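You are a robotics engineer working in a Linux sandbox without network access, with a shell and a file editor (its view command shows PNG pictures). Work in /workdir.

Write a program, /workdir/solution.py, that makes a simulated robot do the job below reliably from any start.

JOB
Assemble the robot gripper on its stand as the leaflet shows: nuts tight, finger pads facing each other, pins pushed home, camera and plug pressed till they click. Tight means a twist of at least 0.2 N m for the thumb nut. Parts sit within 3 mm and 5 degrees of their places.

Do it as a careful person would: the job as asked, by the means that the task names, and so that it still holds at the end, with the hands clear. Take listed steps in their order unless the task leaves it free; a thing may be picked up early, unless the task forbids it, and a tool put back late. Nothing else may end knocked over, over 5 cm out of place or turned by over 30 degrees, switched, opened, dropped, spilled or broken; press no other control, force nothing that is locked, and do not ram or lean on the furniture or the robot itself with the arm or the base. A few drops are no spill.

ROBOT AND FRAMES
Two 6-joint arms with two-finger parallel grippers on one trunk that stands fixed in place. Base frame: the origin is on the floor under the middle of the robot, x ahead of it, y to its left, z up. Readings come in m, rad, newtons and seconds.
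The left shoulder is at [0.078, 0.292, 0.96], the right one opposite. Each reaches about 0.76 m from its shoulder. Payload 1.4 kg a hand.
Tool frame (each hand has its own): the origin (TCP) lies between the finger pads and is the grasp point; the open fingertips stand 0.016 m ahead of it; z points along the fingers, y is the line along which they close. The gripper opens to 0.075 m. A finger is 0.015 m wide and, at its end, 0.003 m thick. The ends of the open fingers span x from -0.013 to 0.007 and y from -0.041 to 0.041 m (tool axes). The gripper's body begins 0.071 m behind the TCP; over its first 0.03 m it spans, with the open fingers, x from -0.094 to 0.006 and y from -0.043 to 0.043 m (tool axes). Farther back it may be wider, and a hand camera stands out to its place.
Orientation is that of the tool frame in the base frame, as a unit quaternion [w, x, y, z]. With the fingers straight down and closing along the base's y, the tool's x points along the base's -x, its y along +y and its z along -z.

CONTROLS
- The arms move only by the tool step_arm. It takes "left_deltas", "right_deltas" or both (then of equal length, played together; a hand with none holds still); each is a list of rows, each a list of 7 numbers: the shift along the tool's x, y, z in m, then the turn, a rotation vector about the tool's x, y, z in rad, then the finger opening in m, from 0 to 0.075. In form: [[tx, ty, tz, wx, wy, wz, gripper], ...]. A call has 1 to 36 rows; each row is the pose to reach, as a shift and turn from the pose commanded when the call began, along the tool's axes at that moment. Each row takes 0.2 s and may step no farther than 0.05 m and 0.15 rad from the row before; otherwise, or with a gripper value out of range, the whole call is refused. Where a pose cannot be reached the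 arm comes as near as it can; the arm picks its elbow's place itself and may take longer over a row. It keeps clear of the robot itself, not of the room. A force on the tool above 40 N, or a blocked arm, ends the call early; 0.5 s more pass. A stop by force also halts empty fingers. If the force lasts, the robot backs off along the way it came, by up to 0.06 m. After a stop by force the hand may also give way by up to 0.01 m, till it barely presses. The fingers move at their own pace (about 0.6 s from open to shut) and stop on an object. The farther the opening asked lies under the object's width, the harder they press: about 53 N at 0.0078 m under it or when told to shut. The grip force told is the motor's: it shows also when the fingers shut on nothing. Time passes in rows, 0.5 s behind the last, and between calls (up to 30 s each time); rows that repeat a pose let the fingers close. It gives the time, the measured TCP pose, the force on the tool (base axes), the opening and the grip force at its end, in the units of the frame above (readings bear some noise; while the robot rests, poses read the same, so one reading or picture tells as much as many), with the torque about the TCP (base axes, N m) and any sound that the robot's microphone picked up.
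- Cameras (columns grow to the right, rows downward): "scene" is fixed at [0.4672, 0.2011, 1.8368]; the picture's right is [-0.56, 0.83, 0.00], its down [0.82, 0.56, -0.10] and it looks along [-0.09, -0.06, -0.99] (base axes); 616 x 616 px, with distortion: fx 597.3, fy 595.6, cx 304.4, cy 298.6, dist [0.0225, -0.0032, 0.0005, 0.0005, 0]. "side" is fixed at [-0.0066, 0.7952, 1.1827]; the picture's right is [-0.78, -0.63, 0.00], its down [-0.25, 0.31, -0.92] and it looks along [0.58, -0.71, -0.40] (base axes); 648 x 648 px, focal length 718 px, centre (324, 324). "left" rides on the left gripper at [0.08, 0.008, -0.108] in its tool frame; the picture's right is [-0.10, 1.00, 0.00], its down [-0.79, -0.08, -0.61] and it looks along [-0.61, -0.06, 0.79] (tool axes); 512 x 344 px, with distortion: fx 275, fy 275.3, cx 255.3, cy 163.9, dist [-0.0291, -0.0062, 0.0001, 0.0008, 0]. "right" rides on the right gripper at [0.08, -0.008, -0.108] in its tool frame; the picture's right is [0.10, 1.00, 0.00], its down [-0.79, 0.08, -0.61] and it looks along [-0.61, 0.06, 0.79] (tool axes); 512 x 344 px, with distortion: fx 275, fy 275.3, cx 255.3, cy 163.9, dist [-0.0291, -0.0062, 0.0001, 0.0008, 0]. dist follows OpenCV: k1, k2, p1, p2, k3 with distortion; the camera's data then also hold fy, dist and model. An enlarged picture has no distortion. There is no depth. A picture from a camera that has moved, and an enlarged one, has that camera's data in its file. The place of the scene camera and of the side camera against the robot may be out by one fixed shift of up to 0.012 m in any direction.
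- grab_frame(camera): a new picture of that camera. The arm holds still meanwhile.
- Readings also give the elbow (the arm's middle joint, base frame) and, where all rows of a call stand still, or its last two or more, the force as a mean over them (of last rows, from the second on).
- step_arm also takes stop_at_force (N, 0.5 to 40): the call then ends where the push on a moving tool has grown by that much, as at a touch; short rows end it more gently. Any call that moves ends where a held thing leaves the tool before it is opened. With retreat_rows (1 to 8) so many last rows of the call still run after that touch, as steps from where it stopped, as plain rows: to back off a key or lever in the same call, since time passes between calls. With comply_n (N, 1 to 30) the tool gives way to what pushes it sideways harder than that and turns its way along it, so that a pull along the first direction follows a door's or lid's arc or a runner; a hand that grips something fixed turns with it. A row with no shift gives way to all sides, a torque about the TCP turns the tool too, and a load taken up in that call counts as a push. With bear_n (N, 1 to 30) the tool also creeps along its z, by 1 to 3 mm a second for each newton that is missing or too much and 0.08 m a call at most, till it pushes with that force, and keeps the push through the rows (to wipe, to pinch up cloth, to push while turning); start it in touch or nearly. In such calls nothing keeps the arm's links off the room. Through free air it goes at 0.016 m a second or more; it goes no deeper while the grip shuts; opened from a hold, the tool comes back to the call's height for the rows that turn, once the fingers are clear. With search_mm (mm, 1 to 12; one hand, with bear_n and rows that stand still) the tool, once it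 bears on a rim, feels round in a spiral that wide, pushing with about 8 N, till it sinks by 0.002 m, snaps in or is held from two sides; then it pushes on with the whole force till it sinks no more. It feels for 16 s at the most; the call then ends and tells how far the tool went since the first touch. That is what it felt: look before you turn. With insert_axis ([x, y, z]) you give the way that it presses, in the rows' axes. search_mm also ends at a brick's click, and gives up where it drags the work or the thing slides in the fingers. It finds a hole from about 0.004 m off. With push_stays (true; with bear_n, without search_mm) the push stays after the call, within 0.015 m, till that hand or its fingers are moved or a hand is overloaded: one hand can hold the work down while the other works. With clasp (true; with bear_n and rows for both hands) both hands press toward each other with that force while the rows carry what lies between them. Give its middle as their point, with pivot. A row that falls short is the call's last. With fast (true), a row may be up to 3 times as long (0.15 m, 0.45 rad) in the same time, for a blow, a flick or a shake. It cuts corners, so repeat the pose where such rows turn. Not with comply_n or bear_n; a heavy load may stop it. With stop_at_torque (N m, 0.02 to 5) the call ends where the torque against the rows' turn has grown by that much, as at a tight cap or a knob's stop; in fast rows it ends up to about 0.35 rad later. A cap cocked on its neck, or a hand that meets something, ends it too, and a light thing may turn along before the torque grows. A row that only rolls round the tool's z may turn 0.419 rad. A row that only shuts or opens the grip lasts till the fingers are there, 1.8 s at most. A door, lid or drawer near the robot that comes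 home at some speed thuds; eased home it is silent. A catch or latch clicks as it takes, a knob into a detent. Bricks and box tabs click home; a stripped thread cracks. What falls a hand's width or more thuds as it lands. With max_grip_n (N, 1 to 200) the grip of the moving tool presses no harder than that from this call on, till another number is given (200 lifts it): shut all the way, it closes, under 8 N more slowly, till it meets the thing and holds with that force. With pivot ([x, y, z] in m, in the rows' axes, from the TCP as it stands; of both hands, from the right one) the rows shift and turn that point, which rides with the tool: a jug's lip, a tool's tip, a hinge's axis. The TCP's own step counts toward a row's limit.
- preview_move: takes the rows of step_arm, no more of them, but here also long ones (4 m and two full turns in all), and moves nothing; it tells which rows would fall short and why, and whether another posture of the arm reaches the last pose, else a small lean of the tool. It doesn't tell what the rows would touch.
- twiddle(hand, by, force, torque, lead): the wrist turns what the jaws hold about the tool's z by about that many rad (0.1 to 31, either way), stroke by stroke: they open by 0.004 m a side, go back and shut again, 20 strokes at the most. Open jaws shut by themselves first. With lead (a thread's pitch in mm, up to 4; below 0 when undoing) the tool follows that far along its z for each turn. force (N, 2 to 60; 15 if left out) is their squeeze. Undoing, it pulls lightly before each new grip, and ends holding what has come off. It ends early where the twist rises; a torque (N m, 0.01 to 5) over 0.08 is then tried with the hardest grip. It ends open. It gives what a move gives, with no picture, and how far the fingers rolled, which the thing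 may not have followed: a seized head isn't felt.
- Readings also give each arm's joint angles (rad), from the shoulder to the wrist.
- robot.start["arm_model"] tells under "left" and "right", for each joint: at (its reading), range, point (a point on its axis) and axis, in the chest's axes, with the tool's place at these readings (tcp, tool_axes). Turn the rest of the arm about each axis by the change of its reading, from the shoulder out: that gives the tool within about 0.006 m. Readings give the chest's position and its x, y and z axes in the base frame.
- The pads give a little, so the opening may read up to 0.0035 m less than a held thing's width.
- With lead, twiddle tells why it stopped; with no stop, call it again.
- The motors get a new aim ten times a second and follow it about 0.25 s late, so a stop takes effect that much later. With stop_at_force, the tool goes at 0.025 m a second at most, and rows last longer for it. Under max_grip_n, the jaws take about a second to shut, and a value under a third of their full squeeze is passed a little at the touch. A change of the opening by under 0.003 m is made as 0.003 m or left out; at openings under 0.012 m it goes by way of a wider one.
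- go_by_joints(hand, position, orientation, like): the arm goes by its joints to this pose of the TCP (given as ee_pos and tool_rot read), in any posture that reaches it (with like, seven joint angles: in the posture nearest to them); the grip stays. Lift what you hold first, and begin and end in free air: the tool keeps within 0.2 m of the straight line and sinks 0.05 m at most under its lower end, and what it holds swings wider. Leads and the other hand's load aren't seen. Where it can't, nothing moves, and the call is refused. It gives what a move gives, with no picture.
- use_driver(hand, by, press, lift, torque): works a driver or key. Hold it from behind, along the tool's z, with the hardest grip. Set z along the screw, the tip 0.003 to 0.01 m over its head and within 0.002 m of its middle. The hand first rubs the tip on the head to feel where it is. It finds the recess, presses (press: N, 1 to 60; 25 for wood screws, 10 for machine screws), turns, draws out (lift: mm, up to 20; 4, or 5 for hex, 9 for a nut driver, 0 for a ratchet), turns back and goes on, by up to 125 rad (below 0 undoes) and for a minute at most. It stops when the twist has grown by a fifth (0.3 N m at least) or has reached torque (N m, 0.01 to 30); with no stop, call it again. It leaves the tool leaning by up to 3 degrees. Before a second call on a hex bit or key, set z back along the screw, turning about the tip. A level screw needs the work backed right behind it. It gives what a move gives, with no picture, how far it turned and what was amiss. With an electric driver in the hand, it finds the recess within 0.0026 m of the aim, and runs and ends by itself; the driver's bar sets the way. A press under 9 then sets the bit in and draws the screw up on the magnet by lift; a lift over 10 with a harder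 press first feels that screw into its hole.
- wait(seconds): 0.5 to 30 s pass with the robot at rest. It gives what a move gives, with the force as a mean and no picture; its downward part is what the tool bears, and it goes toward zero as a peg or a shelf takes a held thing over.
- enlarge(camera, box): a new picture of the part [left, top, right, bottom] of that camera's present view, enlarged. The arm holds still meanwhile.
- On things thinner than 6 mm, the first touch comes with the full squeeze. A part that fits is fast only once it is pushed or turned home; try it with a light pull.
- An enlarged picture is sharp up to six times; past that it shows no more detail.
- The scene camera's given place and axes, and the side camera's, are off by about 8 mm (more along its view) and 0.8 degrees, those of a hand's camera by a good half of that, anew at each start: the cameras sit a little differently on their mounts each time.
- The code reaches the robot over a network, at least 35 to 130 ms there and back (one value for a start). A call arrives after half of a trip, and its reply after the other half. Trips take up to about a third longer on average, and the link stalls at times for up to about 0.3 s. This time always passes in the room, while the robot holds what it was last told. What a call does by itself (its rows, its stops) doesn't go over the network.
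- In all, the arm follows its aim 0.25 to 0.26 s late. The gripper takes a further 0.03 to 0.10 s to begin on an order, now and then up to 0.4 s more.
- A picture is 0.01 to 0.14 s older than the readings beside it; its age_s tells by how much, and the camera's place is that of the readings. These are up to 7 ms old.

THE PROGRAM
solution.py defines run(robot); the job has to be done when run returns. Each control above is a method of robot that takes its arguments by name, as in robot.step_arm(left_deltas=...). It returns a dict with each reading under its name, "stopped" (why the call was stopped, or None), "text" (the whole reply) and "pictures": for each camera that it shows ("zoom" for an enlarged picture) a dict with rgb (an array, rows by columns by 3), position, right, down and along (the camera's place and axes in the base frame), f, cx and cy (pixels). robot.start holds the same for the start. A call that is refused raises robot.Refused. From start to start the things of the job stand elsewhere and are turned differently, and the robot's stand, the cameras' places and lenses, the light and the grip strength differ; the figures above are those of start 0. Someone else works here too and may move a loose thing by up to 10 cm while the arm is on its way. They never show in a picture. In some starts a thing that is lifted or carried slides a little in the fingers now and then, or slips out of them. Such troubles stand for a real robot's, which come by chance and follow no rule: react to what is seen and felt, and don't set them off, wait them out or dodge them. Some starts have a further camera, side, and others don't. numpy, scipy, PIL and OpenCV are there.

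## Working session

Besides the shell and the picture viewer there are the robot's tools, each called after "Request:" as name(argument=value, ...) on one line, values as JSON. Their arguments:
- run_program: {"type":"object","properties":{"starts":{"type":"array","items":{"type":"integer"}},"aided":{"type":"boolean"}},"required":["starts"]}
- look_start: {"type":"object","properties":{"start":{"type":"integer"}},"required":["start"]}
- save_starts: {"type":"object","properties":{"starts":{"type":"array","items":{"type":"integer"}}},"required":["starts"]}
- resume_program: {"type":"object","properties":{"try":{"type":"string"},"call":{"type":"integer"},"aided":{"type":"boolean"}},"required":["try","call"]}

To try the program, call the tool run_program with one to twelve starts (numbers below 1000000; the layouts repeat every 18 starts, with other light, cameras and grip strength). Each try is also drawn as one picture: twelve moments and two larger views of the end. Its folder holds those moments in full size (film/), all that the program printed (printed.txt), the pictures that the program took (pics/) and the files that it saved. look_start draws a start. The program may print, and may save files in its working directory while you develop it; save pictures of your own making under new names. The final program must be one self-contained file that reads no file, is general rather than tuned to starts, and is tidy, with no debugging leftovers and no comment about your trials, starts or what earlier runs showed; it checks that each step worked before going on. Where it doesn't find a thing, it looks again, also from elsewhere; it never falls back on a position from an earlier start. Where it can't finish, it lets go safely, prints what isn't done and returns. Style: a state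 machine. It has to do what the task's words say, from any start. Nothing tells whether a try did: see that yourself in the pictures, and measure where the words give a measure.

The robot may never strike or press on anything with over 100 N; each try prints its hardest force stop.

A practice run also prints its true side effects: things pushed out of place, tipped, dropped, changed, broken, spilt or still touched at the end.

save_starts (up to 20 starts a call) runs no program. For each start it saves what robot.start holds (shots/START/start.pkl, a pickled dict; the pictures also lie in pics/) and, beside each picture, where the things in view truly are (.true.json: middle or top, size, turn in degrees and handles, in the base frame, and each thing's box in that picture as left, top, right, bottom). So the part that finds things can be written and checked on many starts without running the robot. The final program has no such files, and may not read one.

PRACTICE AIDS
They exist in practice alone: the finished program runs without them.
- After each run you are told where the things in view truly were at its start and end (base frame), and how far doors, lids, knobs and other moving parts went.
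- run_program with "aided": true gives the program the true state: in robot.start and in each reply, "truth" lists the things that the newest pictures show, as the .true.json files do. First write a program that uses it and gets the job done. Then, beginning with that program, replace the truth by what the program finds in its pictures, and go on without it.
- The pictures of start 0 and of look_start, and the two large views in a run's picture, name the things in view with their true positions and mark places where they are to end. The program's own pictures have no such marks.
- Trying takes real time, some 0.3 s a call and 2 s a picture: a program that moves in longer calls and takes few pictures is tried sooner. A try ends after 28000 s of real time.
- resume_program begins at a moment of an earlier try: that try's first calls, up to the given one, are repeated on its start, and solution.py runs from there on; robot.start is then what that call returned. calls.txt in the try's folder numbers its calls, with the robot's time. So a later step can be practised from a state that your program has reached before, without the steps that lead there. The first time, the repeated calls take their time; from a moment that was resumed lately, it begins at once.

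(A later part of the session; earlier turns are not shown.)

```bash
cd /workdir; cat src/m_job.py
```

```text
# ---------------------------------------------------------------- moving and looking

class Worker:
    """The robot's skills."""

    def __init__(self, robot):
        self.robot, self.world, self.hand = robot, World(robot), None

    def park(self, hand):
        """Fold an arm away to its own side."""
        corners = route(self.world, hand, folded(hand.q[0])) if self.world.room else [hand.q, folded(hand.q[0])]
        hand.follow(hand.spaced(corners + [folded(-1.05)]))
        self.hand = None

    def travel(self, hand, q, opening=None):
        """Go to some joint readings by a clear way. Only one hand is over the bench at a time."""
        if self.hand is not hand:
            if self.hand:
                self.park(self.hand)
            self.hand = hand
            hand.follow(hand.spaced([hand.q, folded(q[0])]))
        hand.follow(hand.spaced(route(self.world, hand, q, opening or 0)), opening)

    def settle(self, hand, goal, near, slack=2.5 * MM):
        """Move on till the readings tell that the tool is at a pose; the joints' friction makes it fall short."""
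        sag, misses = hand.sag, []
        while len(misses) < 4 and apart(hand.tool.T, goal) > near:
            hand.go(goal)
            misses.append(goal[:3, 3] - hand.tool.T[:3, 3])
            stuck = len(misses) == 4 and np.linalg.norm(np.mean(misses[2:], 0)) > near + slack
            if stuck or np.linalg.norm(hand.force) > 15 and -unit(misses[-1]) @ hand.force > 8:
                hand.sag = sag
                hand.grip(hand.asked, push=0)
                raise HeldBack("something holds the hand back")

    def look(self, hand, *things):
        """Look at some things with a hand's camera; returns how well each showed."""
        return [self.world.watch(self.world.eyes[hand], thing) for thing in things]

    def servo(self, hand, goal, things, near, slack=2.5 * MM, least=0.0):
        """Look and move in turns till the tool is at goal(), which follows what is learnt.

        Tells whether the first of the things kept showing at least so well.
        """
        for _ in range(3):
            if self.look(hand, *things)[0] < least:
                return False
            log('servo', off(hand.tool.T, goal()))
            if apart(hand.tool.T, goal()) < near:
                break
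            self.settle(hand, goal(), near, slack)
        return True

    def view(self, target, distance, azimuth=None, hand=None):
        """Bring the camera of the handier hand to where it has a point in view, and return that hand."""
        options = [(*view_posture(self.world, other, target, distance, azimuth), other)
                   for other in ([hand] if hand else self.world.hands)]
        q, cost, hand = min(options, key=lambda option: option[1] + (option[2] is not self.hand))
        if cost > 20:
            return None
        self.travel(hand, q, OPEN)
        self.world.take_bearings(self.world.eyes[hand])
        return hand

    def look_round(self, hand):
        """Learn all that a hand's camera shows from where it is."""
        world, eye = self.world, self.world.eyes[hand]
        self.look(hand, *world.things)
        world.room.see(world.picture(eye), eye.frame.T)
        world.things = [thing for thing in world.things if thing.trust > -0.25 or thing.fitted]

    def search(self, eye, groups, **how):
        """Look for the things that are still missing, and keep a spare guess of each kind."""
        world = self.world
        for kinds in groups:
            missing = {kind: kind.count - sum(thing.kind is kind and thing.trust > -0.05 for thing in world.things)
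                       for kind in kinds}
            if max(missing.values()) > 0:
                for merit, kind, T in world.candidates(eye, kinds, 4 + 3 * sum(map(abs, missing.values())), **how):
                    if missing[kind] > 0 or missing[kind] == 0 and kind.count > 1 and merit > 0.38:
                        missing[kind] -= 1
                        world.add(eye, kind, T)

    def neighbours(self, thing, count=2):
        """Well-known things next to one; seeing them too tells more exactly where a camera is."""
        others = [other for other in self.world.things if other is not thing and (other.trust > SURE or other.fitted)]
        return sorted(others, key=lambda other: np.linalg.norm(other.middle - thing.middle) - other.kind.radius)[:count]

    def widest(self, thing, width, T, back, spare=(5, 7, 11, 16, 22, 30, 40)):
        """The opening that keeps the jaws clearest of a part and of all else as they go in or out at a pose."""
        openings, costs = np.minimum(width + np.array(spare) * MM, OPEN), []
        for opening in openings:
            X = np.vstack([apply(T @ pose(-EZ * s * back), GRIPPER.jaws(opening)) for s in (0, 0.3, 0.6)])
            hard, piles, top = self.world.clearance(X, 0.0, thing)
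            own = thing.shape.distance(apply(inv(thing.T), X)).min()
            gaps = np.array([hard, piles + 5 * MM, 2 * top + 4 * MM, own, (opening - width) / 2])
            costs.append(np.exp(-gaps / (3 * MM)).sum())
        return openings[np.argmin(costs)]

    def farthest(self, hand, T, back, more, opening):
        """How far the empty hand can be drawn back from a pose: by `back`, and by up to `more` where there is room."""
        backs = back + np.linspace(0, more, 5)
        poses = np.array([T @ pose(-EZ * s) for s in backs])
        q, room = hand.reach(poses)
        clear = np.min(self.world.clearance(*hand.balls(q, opening, at=poses)), 0)
        fine = (room > np.clip(room[0] - 0.005, 0.05, 0.12)) & (clear > min(0.01, clear[0] - MM))
        return backs[max(np.cumprod(fine).sum() - 1, 0)]

    def grasp(self, hand, thing, grasp, width, skew=pose()):
        """From just behind a part: go in, shut the jaws, and tell whether they hold it as they should."""
        def goal(back=0.0):
            return thing.T @ skew @ grasp @ pose(-EZ * back)

        opening = hand.asked
        hand.go(goal(3 * MM), step=0.008)
        with contextlib.suppress(HeldBack):
            self.servo(hand, goal, [thing], 1.2 * MM, 4.5 * MM)
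        hand.grip(0, push=0)
        if not -3.5 * MM < hand.opening - width < 2.5 * MM:
            hand.grip(opening, push=0)
            return False
        local = inv(nudge(grasp, -difference(inv(thing.T @ skew) @ hand.tool.T, grasp) * [1, 0, 1, 0, 1, 0]))
        thing.reset(hand.tool, local, in_jaws(local, 1.2))
        hand.held = thing
        return True

    def recheck(self, hand):
        """Look at the held part, which should sit in the jaws as believed. Returns how well it showed."""
        before = hand.held.local
        merit = self.world.examine(self.world.eyes[hand], hand.held)
        if apart(before, hand.held.local) > 4 * MM:
            raise Mishap(f"the {hand.held.kind.name} has shifted in the jaws")
        return merit

    def let_go(self, hand, back):
        """Open the jaws and draw them back."""
        thing, hand.held = hand.held, None
        hand.grip(self.widest(thing, hand.opening + MM, hand.tool.T, back, (5, 7, 11, 16, 22)), push=0)
        thing.attach(None)
        hand.go(hand.tool.T @ pose(-EZ * back), step=0.008)


# ---------------------------------------------------------------- the job

TRIES = 20


class Job(Worker):
    """The state machine. Each state is a method that does one thing, checks it and returns the next state."""

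    def __init__(self, robot):
        super().__init__(robot)
        self.steps, self.step, self.plan = leaflet(), None, None
        self.banned, self.sought, self.scouted, self.lost_at, self.taken_from = [], set(), [], None, None
        self.engaged, self.pushed, self.mishaps = False, 0, 0

    def loose(self, kind):
        """The parts of a kind that still have to be fitted, the surest first."""
        things = [thing for thing in self.world.things if thing.kind is kind and not thing.fitted]
        return sorted(things, key=lambda thing: -thing.trust)[:sum(s.kind is kind and not s.done for s in self.steps)]

    def lacking(self, kind):
        """Whether fewer parts of a kind are known for sure than are still needed."""
        sure = [thing for thing in self.loose(kind) if thing.trust > SURE]
        return len(sure) < sum(step.kind is kind and not step.done for step in self.steps)

    def fitted(self):
        return [step.thing for step in self.steps[::-1] if step.done]

    def lose(self, thing):
        """Forget a part that is not where it was believed to be, so that it is searched for."""
        self.lost_at = thing.middle * [1, 1, 0] + EZ * BENCH
        self.world.things.remove(thing)
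        self.sought.discard(thing.kind)
        return self.choose

    # ---- finding the parts

    def find_stand(self):
        """Find the stand from above, or else with a hand's camera; the room is mapped round it."""
        world = self.world
        for hand in world.hands:
            self.park(hand)
        for eye in (world.scene, *world.eyes.values()):
            if eye.hand:
                eye.hand.follow(eye.hand.spaced([eye.hand.q, folded(0.5)]))
            found = world.candidates(eye, [STAND], 9)
            if eye.hand:
                self.park(eye.hand)
            if found:
                T = found[0][2]
                T = STAND.resting(EZ, heading(T[:3, 0]) + math.pi * (T[0, 1] < 0), apply(T, STAND.middle))
                world.stand = self.steps[0].thing = Thing(world.belief, STAND, T)
                world.stand.fitted = True
                world.things.append(world.stand)
                world.watch(world.scene, world.stand)
                world.room = Room(T, world.picture(world.scene), world.scene.frame.T)
                return self.survey
        return self.finish

    def survey(self):
        """See the bench from above and from three sides with each hand; this also tells how the arms err."""
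        world, T = self.world, self.world.stand.T
        self.search(world.scene, LOOKALIKES)
        for hand in world.hands:
            for along, back, turn in ((0.05, -0.06, -5), (-0.05, -0.04, -65), (0.22, -0.06, 45)):
                target = apply(T, [-hand.side * along, back, 0.02])
                if self.view(target, 0.38, heading(T[:3, 1]) + hand.side * turn * DEG, hand):
                    world.watch_jaws(hand)
                    self.look_round(hand)
                    self.search(world.eyes[hand], LOOKALIKES)
        return self.choose

    def viewpoints(self):
        """Take up one view after another of where a part may be; yields the eye and how to search with it."""
        world, room, near = self.world, self.world.room, self.lost_at
        if near is not None:
            yield world.scene, dict(near=near)
            for azimuth in (None, 0.8, -0.8):
                if hand := self.view(near, 0.3, azimuth):
                    yield world.eyes[hand], dict(near=near)
        spots = [apply(room.T, [u, -0.03, 0]) for u in np.arange(room.low[0] + 0.1, room.high[0], 0.2)]
        spots.sort(key=lambda spot: np.linalg.norm(spot - (world.stand.middle if near is None else near)))
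        for turn in (0, 0.9, -0.9):
            if self.hand:
                self.park(self.hand)
            yield world.scene, {}
            for spot in spots:
                if hand := self.view(spot, 0.3, heading(room.T[:3, 1]) + turn):
                    yield world.eyes[hand], {}

    def find(self):
        """Search for the first kind of part that is lacking, and take a close look at each doubtful find."""
        world = self.world
        kind = next(step.kind for step in self.steps if self.lacking(step.kind) and step.kind not in self.sought)
        group = [kinds for kinds in LOOKALIKES if kind in kinds]
        views, inspected = self.viewpoints(), []
        while self.lacking(kind):
            doubtful = [thing for thing in self.loose(kind) if inspected.count(thing) < 2 and -0.12 < thing.trust <= SURE]
            if doubtful:
                thing = doubtful[0]
                azimuth = 0.6 - 1.2 * inspected.count(thing)
                inspected.append(thing)
                if hand := self.view(thing.middle, 0.16 + thing.kind.radius, azimuth):
                    self.look(hand, *self.neighbours(thing))
                    world.examine(world.eyes[hand], thing)
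            elif (view := next(views, None)) is not None:
                eye, how = view
                if eye.hand:
                    self.look_round(eye.hand)
                stack = next((step for step in self.steps[:4] if not step.done), self.steps[4]).seat[2, 3]
                for rise in (0, 0.011, stack) if eye.hand else (0,):
                    self.search(eye, group, thorough=True, rise=rise, **how)
            else:
                self.sought.add(kind)
                break
        self.lost_at = None
        return self.choose

    def look_in_seat(self):
        """A part that is missing may have slipped into its seat."""
        todo = [step for step in self.steps if not step.done]
        thing = Thing(self.world.belief, todo[0].kind, todo[0].goal())
        self.world.things.append(thing)
        for step in [step for step in todo if step.kind is thing.kind]:
            for step.out in (0.0, step.depth / 2):
                if self.gauge(step, thing) is not None and (plan := Plan(self.world, thing, step)).total < np.inf:
                    self.plan = plan
                    return self.check
            step.out = step.depth
        self.world.things.remove(thing)
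        return self.choose

    def check_fingers(self):
        """Till they are pinned the fingers stand loose in their seats, so look again at one that has not shown lately."""
        for step in self.steps:
            if step.done and step.kind is FINGER and step.thing.trust < 0:
                if self.gauge(step, step.thing) is None:
                    step.thing.fitted, step.out = False, step.depth
                    return self.lose(step.thing)
                step.thing.trust = FITTED
        return self.choose

    def check_bench(self):
        """Follow the parts that have been moved, as far as the scene camera shows them."""
        world = self.world
        for thing in [thing for thing in world.things if not thing.fitted and thing.trust > SURE]:
            trust, merit = thing.trust, world.watch(world.scene, thing)
            thing.trust = trust
            if merit < 0.25:
                found = world.candidates(world.scene, [thing.kind], 4, thing.middle, but=thing)
                if found and found[0][0] > 0.45:
                    world.lay(thing, found[0][2])
                    world.watch(world.scene, thing)
        for thing in world.things:
            if thing.trust > SURE and np.linalg.norm(thing.middle - thing.explained) > 0.005:
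                thing.explained = thing.middle
                world.room.explain(thing.shape, thing.T)

    # ---- deciding

    def move_aside(self):
        """A plan to move a part that the growing assembly would hit or shut in, if there is one."""
< truncated lines 306-469 >
...):
        return 0 < self.plan.step.clicks <= sum(hand.clicks for hand in self.world.hands)

    def bring(self):
        """Bring the part over its seat."""
        plan, step, hand, thing = self.plan, self.plan.step, self.plan.hand, self.plan.thing
        twin = thing.align(thing.T @ inv(plan.end) @ step.goal())
        plan.grasp, plan.end, self.taken_from = inv(twin) @ plan.grasp, step.goal(), self.taken_from @ twin
        self.travel(hand, hand.readings_for(self.tool_for(step.depth + 0.015)))
        merit = self.recheck(hand)
        if merit < 0.25:
            return self.put_back
        self.look(hand, *self.fitted())
        return self.enter

    def peck(self, spot):
        """Try the part on its seat, so far off the middle, and harder if it may be going in. Returns where it touched."""
        step, hand = self.plan.step, self.plan.hand
        aside, clear = pose([*spot, 0]), step.depth + 3 * MM
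        hand.go(self.tool_for(clear, pose(self.offset()[:3] * [1, 1, 0])), self.tool_for(clear, aside), step=0.004)
        if np.linalg.norm(self.offset()[:2] - spot) > 0.8 * MM:
            hand.go(self.tool_for(clear, aside))
        hand.go(self.tool_for(step.depth - 2 * MM, aside), step=0.002, push=0)
        touch, self.pushed = self.offset()[:2], 3
        hand.go(self.tool_for(step.depth - 2 * MM, aside), push=self.push(self.pushed))
        log('at peck', spot / MM, touch / MM, off(step.goal(), self.plan.thing.T))
        sunk = step.depth - self.offset()[2]
        if (step.clicks or sunk > 2.2 * MM) and sunk < 6 * MM and np.linalg.norm(self.offset()[:2] - spot) < 5 * MM:
            self.bear(step.depth - 6 * MM, max(4, 0.4 * step.push), pose([*touch, 0]))
            log('at more', off(step.goal(), self.plan.thing.T))
        return touch

    def enter(self):
        """Start the part into its seat by pecks; each miss tells where the seat is not."""
        step, hand, thing = self.plan.step, self.plan.hand, self.plan.thing
        spots = np.moveaxis(np.mgrid[-24:25, -24:25], 0, -1) * 0.25 * MM
        for doubt in (1.3 * MM, 1.8 * MM, 2.5 * MM):
            hand.go(self.tool_for(step.depth + 4 * MM), step=0.008)
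            self.recheck(hand)
            self.look(hand, *self.fitted())
            self.servo(hand, lambda: self.tool_for(step.depth + 3 * MM), [thing, step.host.thing], 1.5 * MM)
            chance = (1 + (spots ** 2).sum(-1) / (2 * doubt) ** 2) ** -3
            for _ in range(int(6 * doubt / MM)):
                spot = spots.reshape(-1, 2)[ndimage.gaussian_filter(chance, 4, mode="constant").argmax()]
                touch = self.peck(spot)
                if np.linalg.norm(self.offset()[:2] - spot) > (4 + 0.4 * self.pushed) * MM:
                    return self.withdraw
                if (self.pushed > 3 or self.offset()[2] <= step.depth - step.lead) and self.ease():
                    return self.screw if step.kind is NUT else self.press
                chance *= 1 - 0.85 * np.exp(-(((spots - touch) ** 2).sum(-1) / (1.3 * MM) ** 2) ** 2)
            hand.go(self.tool_for(step.depth + 4 * MM, pose([*touch, 0])), step=0.004)
        return self.withdraw

    def withdraw(self):
        """Give up on this hold of the part; once it lies on the bench again it can be measured anew."""
        step, hand = self.plan.step, self.plan.hand
        hand.go(self.tool_for(step.depth + 0.015, pose(self.offset()[:3] * [1, 1, 0])), step=0.005)
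        return self.put_back

    def bear(self, out, force, aside=pose()):
        """Change the push on the part, in rows too short to pass for a blocked arm, and no more than the wrist bears."""
        hand, begin = self.plan.hand, self.pushed
        force = min(force, WRIST / hand.lever(hand.q, self.plan.step.goal()))
        forces = np.linspace(begin, force, int(abs(force - begin) / (1.2 if force > begin else 4)) + 3)[1:]
        postures = np.array([hand.readings_for(self.tool_for(out, aside))] * len(forces))
        self.pushed = 0 if hand.follow(postures, push=[self.push(each) for each in forces])["stopped"] else force

    def ease(self):
        """Take the push off again and tell whether the part is in its seat. If so, it shows where the seat is."""
        step, thing = self.plan.step, self.plan.thing
        self.bear(float(np.clip(self.offset()[2], 0, step.depth - step.lead - MM)), 0.7)
        log('at ease', off(step.goal(), thing.T))
        self.engaged = self.offset()[2] <= step.depth - step.lead
        if self.engaged:
            M = pose(self.offset()[:3] * [-1, -1, 0] @ step.seat[:3, :3].T) @ thing.seen_from(step.host.thing)[0]
            self.world.belief.learn(thing, step.host.thing, M, np.diag([1, 1, 0, 0, 0, 0]) / MM ** 2, np.zeros(6))
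        return self.engaged

    def press(self):
        """Push the part home, harder and with a little rocking if it sticks."""
        step, hand = self.plan.step, self.plan.hand
        self.pushed = 1
        hand.go(self.tool_for(0), step=0.004, push=self.push(self.pushed))
        log('at', off(step.goal(), self.plan.thing.T))
        for share in (1, 1.15, 1.3):
            if share > 1:
                rocking = [turned(rot(EZ * k * math.pi / 3) @ EX * 1.5 * DEG, EZ * step.depth / 2) for k in range(12)]
                self.bear(0, 5)
                hand.go(*[self.tool_for(0, aside) for aside in rocking], push=self.push(self.pushed))
            for force in np.linspace(self.pushed, share * step.push, 2 + step.push // 6)[1:]:
                self.bear(0, force)
                log('at', round(self.pushed), off(step.goal(), self.plan.thing.T))
                weak = self.pushed < force
                if weak or self.clicked() or np.linalg.norm(hand.force) > 32:
                    break
            if not self.ease():
                return self.withdraw
            if self.clicked() or (weak if step.clicks else self.offset()[2] < 2 * MM):
                break
        return self.release

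    def stroke_end(self, way, opening):
        """How far the open jaws can turn round the nut in one direction, and stay clear of the body."""
        hand, turns = self.plan.hand, way * np.linspace(0, 0.85, 18)
        poses = np.array([self.tool_for(0, turned(EZ * turn)) for turn in turns])
        q, room = hand.reach(poses)
        clear = self.world.clearance(*hand.balls(q, opening, at=poses), self.plan.thing)[0]
        return turns[max(np.cumprod((room > min(0.2, room[0] - 0.03)) & (clear > min(4 * MM, clear[0] - MM))).sum() - 1, 5)]

    def arc(self, end):
        """Postures that take the hand round the nut's axis to an angle."""
        step, begin = self.plan.step, self.offset()[5]
        turns = np.linspace(begin, end, int(abs(end - begin) / 0.135) + 2)[1:]
        return np.array([self.plan.hand.readings_for(self.tool_for(step.out, turned(EZ * turn))) for turn in turns])

    def twist(self):
        """Twist the nut on a little at a time, and tell whether it stands up to well over the torque asked for."""
        hand, begin = self.plan.hand, self.offset()[5]
        for turn in np.arange(1, 6) * 3 * DEG:
            reply = hand.follow(self.arc(begin - turn)[[-1, -1]], push=0)
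            log('at twist', reply[hand.name + "_wrist_torque"], round((begin - self.offset()[5]) / DEG, 1))
            if reply[hand.name + "_wrist_torque"][2] > 1.3 * TIGHT:
                return True
        return False

    def stroke(self, end):
        """Shut the jaws on the nut and turn it to an angle. Tells whether it came tight on the way."""
        hand = self.plan.hand
        for limit in np.array([1, 1.5, 2]) * TIGHT:
            if self.offset()[5] < end + 5 * DEG:
                break
            if not hand.follow(np.vstack([[hand.q] * 2, self.arc(end)]), 0, push=0, stop_at_torque=limit)["stopped"]:
                break
            if self.twist():
                return True
        return False

    def screw(self):
        """Turn the nut down stroke by stroke till it is tight."""
        step, hand, opening = self.plan.step, self.plan.hand, self.plan.width + 9 * MM
        low, high = self.stroke_end(-1, opening), self.stroke_end(1, opening)
        log('at range', round(low / DEG), round(high / DEG))
        step.out = float(np.clip(step.out, 0, THREAD))
        hand.follow(self.arc(low), push=self.push(2))
        for _ in range(int((step.out / PITCH + 2.5) * 2 * math.pi / (high - low))):
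            back = self.arc(high)
            hand.follow(np.vstack([[hand.q] * 2, back, back[[-1, -1]]]), opening)
            with contextlib.suppress(HeldBack):
                self.settle(hand, self.tool_for(step.out, turned(EZ * high)), 5 * MM)
            log('at back', off(step.goal(step.out), self.plan.thing.T))
            begin = self.offset()[5]
            step.tight = self.stroke(low)
            step.out = max(step.out - PITCH * (begin - self.offset()[5]) / (2 * math.pi), 0)
            log('at stroke', round((begin - self.offset()[5]) / DEG), step.tight, off(step.goal(step.out), self.plan.thing.T))
            if step.tight:
                break
        hand.follow(np.array([hand.q] * 2), opening, push=0)
        hand.follow(self.arc(0))
        return self.release

    def release(self):
        """Let go of the part in its seat."""
        step, hand = self.plan.step, self.plan.hand
        step.out = float(np.clip(self.offset()[2], 0, step.depth)) if step.kind is not NUT else step.out
        self.let_go(hand, self.plan.back)
        self.engaged = False
        return self.check

    def gauge(self, step, thing):
        """How far a part stands out of its seat, seen from here or from elsewhere; None if it doesn't show there."""
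        thing.reset(step.host.thing, step.seat @ pose(EZ * step.out), spread([0.35, 0.35, 2.5], 0.6))
        hand, shows = self.hand, False
        for turn in (None, -0.6, 0.6):
            if turn is not None:
                hand = self.view(thing.middle, 0.17 + thing.kind.radius, heading(self.world.stand.T[:3, 1]) + turn)
            if hand:
                self.look(hand, *[other for other in self.fitted() if other is not thing])
                shows |= self.look(hand, thing)[0] > 0.35
                log('seat', off(step.goal(), thing.T), np.sqrt(thing.doubt(step.host.thing)[2, 2]) / MM)
                if shows and thing.doubt(step.host.thing)[2, 2] < (0.7 * MM) ** 2:
                    break
        out = difference(step.goal(), thing.T)[2]
        return out if shows and out > -3 * MM else None

    def check(self):
        """A step is done once the part is seen home in its seat, and has clicked or come tight where it should."""
        step, thing = self.plan.step, self.plan.thing
        out = self.gauge(step, thing)
        if out is None:
            return self.lose(thing)
        step.home = out < step.slack and (self.clicked() if step.clicks else step.tight or not step.turns)
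        step.out, step.tries = out, step.tries + (3 if out > step.slack else 4)
        if not step.home and step.tries < TRIES:
            return self.regrip
        step.thing, thing.fitted, thing.trust, self.banned = thing, True, FITTED, []
        self.world.hands[0].clicks, self.world.hands[1].clicks = step.clicks, 0
        print(f"The {step.kind.name} is in its seat.")
        return self.choose

    def regrip(self):
        """Take hold again of a part that is not quite home, in the way that suits its seat best."""
        step, thing = self.plan.step, self.plan.thing
        if (plan := Plan(self.world, thing, step, self.banned)).total < np.inf:
            plan.grasp, plan.end, self.plan = inv(step.goal()) @ plan.end @ plan.grasp, step.goal(), plan
        plan, hand, tool = self.plan, self.plan.hand, thing.T @ self.plan.grasp
        log('PLAN regrip', hand.name, f'{plan.total:.1f}', tool[:3, 2])
        self.travel(hand, hand.readings_for(tool @ pose(-EZ * plan.back)), self.widest(thing, plan.width, tool, plan.back))
        self.world.take_bearings(self.world.eyes[hand])
        self.look(hand, *self.fitted())
        self.servo(hand, lambda: thing.T @ plan.grasp @ pose(-EZ * plan.back), [thing], 2.5 * MM)
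        if not self.grasp(hand, thing, plan.grasp, plan.width):
            self.banned.append((hand, tool))
            hand.go(tool @ pose(-EZ * plan.back), step=0.008)
            return self.check
        self.engaged = True
        return self.screw if thing.kind is NUT else self.press

    # ---- mishaps and the end

    def recover(self):
        """After a mishap: with the part still in hand, carry on with it; else get clear and look again."""
        hand = self.hand
        if hand is None:
            return self.choose if self.world.room else self.find_stand
        if hand.held and self.engaged:
            return self.release
        thing, hand.held = hand.held, None
        if thing:
            hand.grip(0, push=0)
        if thing and hand.opening > 3 * MM:
            hand.held = thing
            thing.loosen(in_jaws(thing.local, 2))
            hand.go(shifted(EZ * 0.015, hand.tool.T), step=0.008)
            return self.carry
        back = self.farthest(hand, hand.tool.T, 0.0, 0.05, hand.opening)
        at_seat = thing and np.linalg.norm(self.offset()[:3]) < self.plan.step.depth + 0.02
        if thing:
            thing.attach(None)
            self.lose(thing)
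        elif self.plan:
            self.banned.append((hand, self.plan.thing.T @ self.plan.skew @ self.plan.grasp))
        self.engaged = False
        hand.go(hand.tool.T @ pose(-EZ * back), step=0.01)
        return self.look_in_seat if at_seat else self.choose

    def finish(self):
        """Let go safely of whatever is still held, and get the hand clear."""
        hand = self.hand
        if hand and hand.held and self.mishaps < 35:
            return self.release if self.engaged else self.put_back
        if hand and hand.held:
            height = apply(hand.held.T, hand.held.shape.cloud)[:, 2].min() - BENCH
            hand.go(shifted(-EZ * height, hand.tool.T), step=0.005, push=0, stop_at_force=8)
            self.let_go(hand, 0.04)
        if hand:
            self.park(hand)
        return None

    def work(self, state):
        """Go from state to state till the job is done or given up."""
        while state and self.mishaps < 40:
            try:
                state = STATE(self, state)
            except Exception as mishap:
                log('MISHAP', mishap, '' if isinstance(mishap, (Mishap, self.robot.Refused)) else traceback.format_exc())
                print(f"Mishap in {state.__name__}: {mishap}")
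                self.mishaps += 1
                state = self.recover if self.mishaps < 30 else self.finish
        for step in self.steps[1:]:
            if not step.done or not step.home:
                how = "in its seat, but not surely home" if step.done else "not fitted"
                print(f"Not done: the {step.kind.name} is {how}.")
```

```bash
cd /workdir; sed -n 300,475p src/m_job.py
```

```text
                world.room.explain(thing.shape, thing.T)

    # ---- deciding

    def move_aside(self):
        """A plan to move a part that the growing assembly would hit or shut in, if there is one."""
        todo = [step for step in self.steps if not step.done]
        for k, step in enumerate(todo[1:], 1):
            ghosts = [Ghost(before.kind, before.goal()) for before in todo[:k]]
            for thing in self.loose(step.kind):
                X = apply(thing.T, thing.shape.cloud)
                gap = min(ghost.shape.distance(apply(inv(ghost.T), X)).min() for ghost in ghosts)
                if gap < 0.08 and thing.trust > SURE and np.linalg.norm(thing.middle - thing.settled) > 0.01:
                    later = Plan(self.world, thing, step, (), ghosts).total if gap > 0.01 else np.inf
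                    if later > 8 and (plan := Plan(self.world, thing, step, self.banned, ghosts, True)).total < later - 1:
                        return plan
                    thing.settled = thing.middle
        return None

    def make_way(self, things):
        """A plan to move a part that lies next to one of those that can't be taken, if there is one."""
        plans = [Plan(self.world, other, step, self.banned, aside=True) for step in self.steps if not step.done
                 for other in self.loose(step.kind) if other.trust > SURE and other not in things
                 and min(np.linalg.norm(other.middle - thing.middle) for thing in things) < 0.07 + other.kind.radius]
        return min((plan for plan in plans if plan.total < np.inf), key=lambda plan: plan.total, default=None)

    def choose(self):
        """Decide on the next part to move, and how."""
        todo = [step for step in self.steps if not step.done]
        if not todo:
            return self.finish
        if todo[0].kind in (FINGER, PIN) and any(thing.kind is FINGER and thing.trust < 0 for thing in self.fitted()):
            return self.check_fingers
        self.check_bench()
        if any(self.lacking(step.kind) and step.kind not in self.sought for step in todo):
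            return self.find
        things = [thing for thing in self.loose(todo[0].kind) if thing.trust > 0]
        todo[0].tries += 1
        if todo[0].tries > TRIES:
            return self.finish
        if not things:
            todo[0].tries += 5
            self.sought.discard(todo[0].kind)
            return self.look_in_seat
        self.plan = min((Plan(self.world, thing, step, self.banned) for thing in things
                         for step in todo if step.kind is thing.kind), key=lambda plan: plan.total)
        if self.plan.total == np.inf:
            self.plan = self.make_way(things)
        elif self.plan.final:
            self.plan = self.move_aside() or self.plan
        if self.plan is None:
            if hand := self.view(things[0].middle, 0.25, todo[0].tries % 3 - 1.0):
                self.look_round(hand)
                self.world.examine(self.world.eyes[hand], things[0])
            return self.choose
        log('PLAN', self.plan.thing.kind.name, self.plan.hand.name, f'{self.plan.total:.1f}', self.plan.final, 'take', (self.plan.thing.T @ self.plan.skew @ self.plan.grasp)[:3, 2], 'leave', (self.plan.end @ self.plan.grasp)[:3, 2], self.plan.end[:3, 3])
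        return self.scout if self.near_unknown(self.plan) else self.take

    def near_unknown(self, plan):
        """Whether the hand would take a part close to a pile that has not been seen from all sides yet."""
        hand, thing = plan.hand, plan.thing
        poses = np.array([thing.T @ plan.skew @ plan.grasp @ pose(-EZ * back) for back in (0, plan.back)])
        piles = self.world.clearance(*hand.balls(hand.reach(poses)[0], plan.width + 2 * GAP, at=poses), thing)[1]
        return piles.min() < 4 * MM and all(np.linalg.norm(spot - thing.middle) > 0.05 for spot in self.scouted)

    def scout(self):
        """Look at the surroundings of a part from three sides, to learn what really stands there."""
        spot = self.plan.thing.middle
        self.scouted.append(spot)
        for turn in (0, -1.2, 1.2):
            if hand := self.view(spot + EZ * 0.06, 0.33, heading(self.world.room.T[:3, 1]) + turn):
                self.look_round(hand)
        return self.choose

    # ---- handling a part

    def take(self):
        """Go to the part, make sure that it still lies as planned, grip it and lift it."""
        world, plan, hand, thing = self.world, self.plan, self.plan.hand, self.plan.thing
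        eye, expected = world.eyes[hand], thing.T

        def behind(back):
            return thing.T @ plan.skew @ plan.grasp @ pose(-EZ * back)

        opening = self.widest(thing, plan.width, behind(0), plan.back)
        self.travel(hand, hand.readings_for(behind(self.farthest(hand, behind(0), plan.back, 0.05, opening))), opening)
        world.take_bearings(eye)
        world.watch_jaws(hand)
        self.look(hand, *self.neighbours(thing))
        merit = world.examine(eye, thing)
        if merit < SEEN:
            return self.lose(thing)
        thing.align(expected)
        if apart(expected, thing.T) > 7 * MM:
            return self.choose
        hand.go(behind(plan.back - 5 * MM))
        if not self.servo(hand, lambda: behind(plan.back - 5 * MM), [thing], 2.5 * MM, least=0.2):
            return self.back_off
        self.taken_from = thing.T @ plan.skew
        if not self.grasp(hand, thing, plan.grasp, plan.width, plan.skew):
            return self.back_off
        out = plan.places[0].out
        hand.go(shifted(out * [1, 1, 0.11], hand.tool.T), shifted(out, hand.tool.T), step=0.008)
        return self.carry

    def back_off(self):
        """Leave a part alone that could not be gripped, and avoid that grasp from now on."""
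        plan, hand, thing = self.plan, self.plan.hand, self.plan.thing
        self.banned.append((hand, thing.T @ plan.skew @ plan.grasp))
        back = self.farthest(hand, hand.tool.T, 0.02, 0.05, hand.asked)
        hand.go(hand.tool.T @ pose(-EZ * back), step=0.01)
        thing.loosen(at_rest(thing.kind, thing.T, 2, 3))
        merit = self.world.examine(self.world.eyes[hand], thing)
        return self.lose(thing) if merit < SEEN else self.choose

    def carry(self):
        """See how the part sits in the jaws, and plan anew if that is not as planned."""
        plan, hand, thing = self.plan, self.plan.hand, self.plan.thing
        self.world.examine(self.world.eyes[hand], thing)
        if apart(inv(thing.local), plan.grasp) > 5 * MM:
            plan = Plan(self.world, thing, plan.step, self.banned, plan.ghosts, plan.aside)
            if plan.total == np.inf:
                return self.put_back
            self.plan = plan
        return self.bring if plan.final else self.set_down

    def put_back(self):
        """Set the part down on a free place, or else where it was taken, and avoid this grasp from now on."""
        plan = self.plan
        self.banned.append((plan.hand, self.taken_from @ plan.grasp))
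        self.plan = Plan(self.world, plan.thing, plan.step, self.banned, aside=True)
        if self.plan.total == np.inf:
            self.plan, plan.end = plan, self.taken_from
        return self.set_down

    def set_down(self):
        """Set the part down on the bench, and see how it has come to rest."""
        plan, hand, thing = self.plan, self.plan.hand, self.plan.thing

        def over(height):
            return shifted(EZ * height, plan.end) @ inv(thing.local)

        self.travel(hand, hand.readings_for(over(0.03)))
        self.recheck(hand)
        self.look(hand, *self.neighbours(thing))
        with contextlib.suppress(HeldBack):
            self.servo(hand, lambda: over(4 * MM), [thing], 1.5 * MM, 0.02)
            hand.go(over(0), step=0.002, push=hand.pushing(-2 * EZ, thing.middle))
        log('down', off(plan.end, thing.T))
        T = shifted((thing.middle - apply(plan.end, thing.kind.middle)) * [1, 1, 0], plan.end)
        self.let_go(hand, plan.back)
        self.world.lay(thing, T)
        merit = self.world.examine(self.world.eyes[hand], thing)
        return self.lose(thing) if merit < SEEN else self.choose

    # ---- fitting a part

    def tool_for(self, out, aside=pose()):
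        """The tool's pose that holds the part so far out of its seat."""
        return self.plan.step.goal(out) @ aside @ inv(self.plan.thing.local)

    def push(self, force):
        """The wrench that pushes the part into its seat with a force."""
        return self.plan.hand.pushing(-force * self.plan.step.goal()[:3, 2], self.plan.thing.T[:3, 3])

    def offset(self):
        """Where the part is in the frame of its seat."""
        return difference(self.plan.step.goal(), self.plan.thing.T)

    def clicked(self):
        return 0 < self.plan.step.clicks <= sum(hand.clicks for hand in self.world.hands)

    def bring(self):
        """Bring the part over its seat."""
        plan, step, hand, thing = self.plan, self.plan.step, self.plan.hand, self.plan.thing
        twin = thing.align(thing.T @ inv(plan.end) @ step.goal())
```

```bash
cd /workdir; cat src/k_plan.py
```

```text
# ---------------------------------------------------------------- planning

GAP = 3.5 * MM


def shifted(way, T):
    return pose(way) @ T


def crowding(clearances, wanted):
    """What it costs to come as near as that to hard things and to piles."""
    hard, piles = clearances[:2]
    return (2 * ramp(hard, wanted, 0) ** 2 + 30 * ramp(hard, 1.5 * MM, -2 * MM) ** 2 + np.where(hard < -2 * MM, 1e3, 0)
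            + 2 * ramp(piles, wanted, 0) ** 2 + 12 * ramp(piles, 0, -0.01) + 10 * ramp(piles, -0.01, -0.05))


def strain(room):
    """What it costs to come as near as that to the arm's limits."""
    return np.where(room > 0.04, 1.2 * ramp(room, 0.25, 0.04) ** 2 + 4 * ramp(room, 0.1, 0.04) ** 2, 1e3)


def route(world, hand, goal, opening=0.0):
    """The corners of a clear way through the joints' space to some joint readings."""
    load = hand.held and apply(hand.held.local, hand.held.shape.cloud[::2])

    def leg(a, b):
        if (key := (a.tobytes(), b.tobytes())) not in legs:
            postures = hand.spaced([a, b], 0.015)
            hard, piles, top = world.clearance(*hand.balls(postures, max(opening, hand.opening), load), hand.held)
            costs = 1 + 6 * crowding((np.minimum(hard, top), piles), 0.03)
            if hand.held:
                costs += 3 * ~world.room.on_bench(hand.kinematics.frames(postures)[-1][:, :3, 3], 0.04)
            legs[key] = 0.015 * costs.sum()
        return legs[key]

    def ways_out(q):
        fold = np.array([q[0], *folded(0)[1:5], q[5]])
        lifted, room = hand.kinematics.solve(np.array([pose(EZ * h) for h in (0.04, 0.1)]) @ hand.kinematics.frames(q)[-1])
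        ways = [[]] + [[q + s * (fold - q)] for s in (0.25, 0.5, 1)]
        return ways + [[lifted[0]] + way for way in ways[:3]] * bool(room[0] > 0.02) + [[lifted[1]]] * bool(room[1] > 0.02)

    legs, best = {}, (np.inf, None)
    paths = [[hand.q, *out, *back[::-1], goal] for out in ways_out(hand.q) for back in ways_out(goal)]
    tips = [hand.kinematics.frames(np.array(path))[-1][:, :3, 3] for path in paths]
    lengths = [np.linalg.norm(np.diff(tip, axis=0), axis=1).sum() for tip in tips]
    for k in np.argsort(lengths):
        cost = 0.0
        for a, b in zip(paths[k], paths[k][1:]):
            cost += leg(a, b) if max(cost, lengths[k]) < best[0] else np.inf
        best = min(best, (cost, paths[k]), key=lambda entry: entry[0])
    log('route', len(best[1]), f'{best[0]:.1f}')
    return best[1]


def view_posture(world, hand, target, distance, azimuth=None):
    """Joint readings from which the hand's camera has a point in view (along an azimuth, if given), and a cost."""
    aim = rot(EY * -20 * DEG) @ EZ
    R = np.array([hand_down(yaw * DEG) @ rot(EY * tilt * DEG)
                  for yaw in range(-180, 180, 15) for tilt in range(-30, 25, 10)])
    scales = np.repeat([1, 1.2, 1.45, 1.75], len(R))
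    T = np.tile(np.eye(4), (len(scales), 1, 1))
    T[:, :3, :3] = np.tile(R, (4, 1, 1))
    sight = T[:, :3, :3] @ aim
    T[:, :3, 3] = target - sight * distance * scales[:, None] - T[:, :3, :3] @ hand.mount[:3, 3]
    q, room = hand.reach(T)
    cost = strain(room - 0.06) + 3 * (scales - 1) + 2 * (sight[:, 2] + 0.8) ** 2 + 0.1 * np.abs(q - hand.q).sum(1)
    if azimuth is not None:
        cost += 3 * np.linalg.norm(sight[:, :2] - 0.6 * rot(EZ * azimuth)[:2, 0], axis=1)
    order = np.argsort(cost)[:80]
    hard, piles, top = world.clearance(*hand.balls(q[order], OPEN))
    cost = cost[order] + 3 * crowding((np.minimum(hard - 0.02, top - 0.05), piles), 0.04)
    return q[order[cost.argmin()]], cost.min()


def way_out(world, thing):
    """How to lift a part: straight up, or first along the bench if something stands over it."""
    X = apply(thing.T, thing.shape.cloud[::3])
    ways = np.array([rot(EZ * k * 30 * DEG) @ EX * far * MM for far in (0, 8, 16, 24, 32) for k in range(12 if far else 1)])
    paths = [[X + way * s + EZ * h * MM for s, h in ((0.5, 4), (1, 4), (1, 15), (1, 25), (1, 35))] for way in ways]
    hard = world.clearance(np.reshape(paths, (len(ways), -1, 3)), 0.0, thing)[0]
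    return ways[np.argmin(np.linalg.norm(ways, axis=1) / 0.01 + 20 * ramp(hard, 3 * MM, -6 * MM))] + EZ * 0.035


def span(shape, T):
    """The opening that takes in what lies between the jaws of a shape with the pose T in the tool's frame."""
    x, y, z = apply(T, shape.cloud).T / MM
    within = (z < TIP + 1) & (x < 9) & (x > np.interp(-z, -JAW_LEVELS[:, 0], JAW_LEVELS[:, 1]) - 3)
    return 2 * np.abs(y[within]).max(initial=0) * MM


class Grasps:
    """Ways to hold a part: the tool's pose in its frame, the width, the way to draw back, a cost."""

    def __init__(self, kind, rows):
        self.pose, self.width, self.cost = (np.array(column) for column in zip(*rows))
        clouds = [apply(inv(G), kind.shape.cloud) for G in self.pose]
        nearest = np.array([X[np.abs(X[:, 0]) < 0.03, 2].min(initial=0.01) for X in clouds])
        self.back = ((TIP + 14) * MM - nearest).clip(0, 0.06)
        self.balls = np.array([apply(G, GRIPPER.balls(w + 2 * GAP)[:, :3]) for G, w, _ in rows], np.float32)
        self.radii = GRIPPER.balls(OPEN)[:, 3]


@functools.lru_cache(None)
def ways_to_hold(kind):
    rows = []
    for axis, width, middle, dislike in kind.grips:
        snug, wide = GRIPPER.balls((width + 2) * MM), GRIPPER.jaws((width + 14) * MM)
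        for y in (axis, -axis):
            for turn in np.arange(36) * 10 * DEG:
                z = rot(y * turn) @ (EX if axis[2] else -EZ)
                grip = pose(np.array(middle) * MM, np.stack([np.cross(y, z), y, z], 1))
                for depth in (3.5, 5, 7, 10, 13):
                    G = grip @ pose((EZ * (depth - TIP) - EX) * MM)
                    if (kind.shape.distance(apply(G, snug[:, :3])) - 1.5 * snug[:, 3]).min() > 0.3 * MM:
                        cramped = ramp(kind.shape.distance(apply(G, wide)).min(), 6.5 * MM, 0)
                        rows.append((G, width * MM, dislike + 1.2 * ramp(depth, 11, 3) ** 2 + 8 * cramped ** 2))
    return rows


class Place:
    """Where a part may be taken or left: poses that come to the same, the way out, what to do there, costs."""

    def __init__(self, poses, out, turns=(), push=0.0, cost=0.0):
        self.poses, self.out, self.turns, self.push = poses, out, turns, push
        self.costs = np.broadcast_to(cost, len(poses))

    def tool_poses(self, T, G, back):
        """The tool at the place, on the way out with the part, drawn back without it, and turned."""
        at, drawn = T @ G, np.array(G)
        drawn[..., :3, 3] -= G[..., :3, 2] * np.asarray(back)[..., None]
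        return np.stack([at, shifted(self.out, at), T @ drawn] + [T @ turned(EZ * a) @ G for a in self.turns], -3)


class Plan:
    """The cheapest way to bring a part to a place: which hand takes it how, and where it goes next.

    Where no grasp suits both ends, the part is set down once or twice on the way and taken anew. `ghosts` will
    be there by the time the part goes in; with `aside` it is set down first, out of their way.
    """

    def __init__(self, world, thing, step, banned=(), ghosts=(), aside=False):
        self.world, self.thing, self.step, self.banned, self.ghosts, self.aside = world, thing, step, banned, ghosts, aside
        self.places, self.entries, self.cost, self.checked = [], [], np.zeros(0), np.zeros(0, bool)
        holder = next((hand for hand in world.hands if hand.held is thing), None)
        present = [(inv(thing.local), holder.opening + MM, 0)] if holder else []
        self.grasps = Grasps(thing.kind, ways_to_hold(thing.kind) + present)
        if holder:
            self.places.append(None)
            self.entries.append((0, world.hands.index(holder), len(self.grasps.pose) - 1, thing.T))
            self.cost, self.checked = np.zeros(1), np.ones(1, bool)
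        elif thing.parent:
            self._add([step.place()])
        else:
            round_from_above = thing.kind.spin == 0 and abs(thing.T[2, 2]) > 0.9
            skews = np.array([0] if round_from_above else [0, 8, -8, 16, -16, 28, -28, 40, -40])
            T = thing.T @ turned(EZ * math.atan2(-thing.T[2, 0], thing.T[2, 1]) * (thing.kind.spin == 0))
            poses = [turned(EZ * skew * DEG, thing.middle) @ T @ twin for skew in skews for twin in thing.kind.twins()]
            self._add([Place(poses, way_out(world, thing), cost=np.repeat(skews, len(poses) // len(skews)) ** 2 / 80)])
        self._add([step.place()])
        self.total, chain = self._search()
        for places in self._rests() if self.total > 6 and (holder or not thing.parent) else ():
            self._add(places)
            self.total, chain = self._search()
            if self.total < 25:
                break
        if chain:
            (_, hand, grasp, start), (place, _, _, self.end) = self.entries[chain[0]], self.entries[chain[1]]
            self.hand, self.final, self.skew = world.hands[hand], place == 1, inv(thing.T) @ start
            self.grasp, self.width, self.back = self.grasps.pose[grasp], self.grasps.width[grasp], self.grasps.back[grasp]

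    def _add(self, places):
        grasps, costs = self.grasps, [self.cost]
        for place in places:
            for T, extra in zip(place.poses, place.costs):
                down = -grasps.pose[:, :3, 2] @ T[2, :3]
                ids = np.flatnonzero((down > -0.1) & (np.abs(grasps.pose[:, :3, 1] @ T[2, :3]) < 0.75))
                floor = min(BENCH - T[2, 3], (self.thing.shape.cloud @ T[2, :3]).min())
                top = (grasps.balls[ids] @ T[2, :3].astype(np.float32) - grasps.radii).min(1) - floor
                ids, top = ids[top > 0.4 * MM], top[top > 0.4 * MM]
                if not len(ids):
                    continue
                poses = place.tool_poses(T, grasps.pose[ids], grasps.back[ids])
                base = (extra + grasps.cost[ids] / 2 + 0.6 * ramp(top, 3 * MM, 0) ** 2
                        + (8 if place.turns else 0.8) * (1 - down[ids]) + 6 * (grasps.pose[ids, :3, 1] @ T[2, :3]) ** 2)
                for k, hand in enumerate(self.world.hands):
                    q, room = hand.reach(poses)
                    cost = base + strain(room.min(1)) * (8 if place.turns else 3 if place.push else 1)
                    cost += 8 * ramp(q[..., 2].min(1) - hand.kinematics.crook, 0.55, 0.33) ** 2
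                    if place.push:
                        cost += 4 * ramp(place.push * hand.lever(q[:, 0], T), 0.5 * WRIST, 2.5 * WRIST)
                    for other, tool in self.banned:
                        alike = np.abs(poses[:, 0, :3] - tool[:3]) < [0.3, 0.3, 0.3, 0.03]
                        cost += 3 * (other is hand) * alike.all((1, 2))
                    self.entries += [(len(self.places), k, g, T) for g in ids[cost < 100]]
                    costs.append(cost[cost < 100])
            self.places.append(place)
        self.cost = np.concatenate(costs)
        self.checked = np.concatenate([self.checked, np.zeros(len(self.cost) - len(self.checked), bool)])

    def _rests(self):
        """Free places on the bench to set the part down in, in batches that lie ever more within both hands' reach."""
        world, kind, room = self.world, self.thing.kind, self.world.room
        cells = room.cells[::5, ::5]
        spots = apply(room.T, cells).reshape(-1, 3)
        free = np.minimum(*world.clearance(spots[:, None] + EZ * [[0.01], [0.04]], 0.0, self.thing, 0.08)[:2])
        beside = np.abs(cells.reshape(-1, 3)[:, :2] - [0, -0.025]) - [0.09, 0.075]
        free = np.minimum(free, np.linalg.norm(beside.clip(0), axis=1) + 0.01) - ~room.on_bench(spots, 0.008)
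        near, far = np.sort([np.linalg.norm((spots - hand.kinematics.foot)[:, :2], axis=1) for hand in world.hands], 0)
        options = []
        for up in kind.set_downs:
            upright = abs(up[2]) == 1
            for k in range(1 if upright and not kind.spin else 12 // (kind.spin if upright else 1)):
                yaw = heading(room.T[:3, 0]) + k * 30 * DEG
                X = apply(kind.resting(up, yaw, (0, 0)), kind.shape.cloud) @ room.T[:3, :2]
                footprint = np.zeros((21, 21), np.uint8)
                footprint[tuple(np.round(X.T / (5 * room.CELL) + 10).astype(int))] = 1
                fit = cv2.erode(free.reshape(cells.shape[:2]), footprint).ravel()
                options.append((up, yaw, fit.clip(None, 0.05) - 0.3 * (np.abs(near - 0.35) - 0.07).clip(0) - (fit < 0.005)))
        for weight in (0.1, 0.4, 1.0):
            places = []
            for up, yaw, worth in options:
                left = worth - weight * (far - 0.45).clip(0)
                for _ in range(7):
                    if worth[best := left.argmax()] > -0.5:
                        T, way = kind.resting(up, yaw, spots[best]), np.linalg.norm(spots - spots[best], axis=1)
                        places.append(Place([T @ twin for twin in kind.twins()], EZ * 0.035, cost=2.0))
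                        left[way < 0.06] = worth[way < 0.015] = -1
            yield places

    def _search(self):
        """Find the cheapest chain of entries, checking for room only those that promise to be part of it."""
        if not self.entries:
            return np.inf, None
        place, hand, grasp = np.array([entry[:3] for entry in self.entries]).T
        hold = hand * len(self.grasps.pose) + grasp
        for _ in range(400):
            resting, rounds = np.where(np.arange(len(self.places)) == 0, 0, np.inf), []
            for k in range(3 if len(self.places) > 2 else 1):
                taken, held = resting[place] + self.cost, np.full(2 * len(self.grasps.pose), np.inf)
                np.minimum.at(held, hold, taken)
                left, resting = held[hold] + self.cost, np.full(len(self.places), np.inf)
                np.minimum.at(resting, place, left)
                resting[:2 if self.aside and k == 0 else 1] = np.inf
                rounds.append((resting[1], taken, left))
            last = int(np.argmin([entry[0] for entry in rounds]))
            if rounds[last][0] > 60:
                break
            chain, at = [], 1
            for _, taken, left in rounds[last::-1]:
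                leave = np.where(place == at, left, np.inf).argmin()
                take = np.where(hold == hold[leave], taken, np.inf).argmin()
                chain, at = [take, leave] + chain, place[take]
            if self.checked[chain].all():
                return rounds[last][0], chain
            for k, entry in enumerate(chain):
                if not self.checked[entry]:
                    rivals = np.flatnonzero((place == place[entry]) & ~self.checked)
                    rivals = rivals[np.argsort(rounds[k // 2][2][rivals] if k % 2 else self.cost[rivals])[:8]]
                    self._check(np.union1d(rivals, entry))
        return np.inf, None

    def _unseen(self, hand, T, tool):
        """The share of the part at T that other things hide from the hand's camera."""
        solids = [solid for thing in (*self.world.things, *self.ghosts) if thing is not self.thing
                  and np.linalg.norm(thing.middle - T[:3, 3]) < 0.15 for solid in moved(thing.shape.solids, thing.T)]
        return hidden(apply(T, self.thing.shape.cloud[::3]), (tool @ hand.mount)[:3, 3], solids).mean()

    def _at_seat(self, hand, T, tool, width):
        """What it costs if the camera sees the part poorly as it goes in, or if the jaws would pinch another too."""
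        out, camera = pose(self.places[1].out * 0.8), (tool @ hand.mount)[:3, 3]
        end_on, from_below = unit(apply(inv(T), camera) - self.thing.kind.middle)[2], camera[2] < T[2, 3]
        jaws = apply(tool, GRIPPER.jaws(width - MM))
        pinched = self.world.clearance(jaws[None], 0.0, self.thing, ghosts=self.ghosts)[0][0] < 0
        return 8 * self._unseen(hand, out @ T, out @ tool) + 2 * ramp(end_on, 0.96, 0.995) + 2 * from_below + 1e3 * pinched

    def _check(self, ids):
        balls, shape = [], self.thing.shape
        for k in ids:
            place, hand, grasp, T = self.entries[k]
            hand, opening = self.world.hands[hand], self.grasps.width[grasp] + 2 * GAP
            poses = self.places[place].tool_poses(T, self.grasps.pose[grasp], self.grasps.back[grasp])
            poses = np.concatenate([poses, [between(poses[0], other, 0.4) for other in poses[1:]]])
            if place == 0:
                opening += max(span(shape, inv(poses[0]) @ self.thing.T) - span(shape, inv(poses[0]) @ T), 0)
                self.cost[k] += 1e3 * (opening > OPEN) + 3 * self._unseen(hand, T, poses[2])
            balls.append(hand.balls(hand.reach(poses)[0], opening, at=poses))
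            if place == 1:
                self.cost[k] += self._at_seat(hand, T, poses[0], self.grasps.width[grasp])
            if place > 1:
                spot = apply(T, self.thing.shape.cloud)
                self.cost[k] += crowding(self.world.clearance(spot[None], 6 * MM, self.thing), 0.01)[0]
                self.cost[k] += 1e3 * (not self.world.room.on_bench(spot, 0.005).all())
        ghosts = () if self.aside and place == 0 else self.ghosts
        clear = self.world.clearance(np.concatenate([X for X, _ in balls]), balls[0][1], self.thing, ghosts=ghosts)
        turning = place == 1 and len(self.step.turns) > 0
        self.cost[ids] += crowding([d.reshape(len(ids), -1).min(1) for d in clear], 0.009) * (1 + 2 * turning)
        self.checked[ids] = True
```

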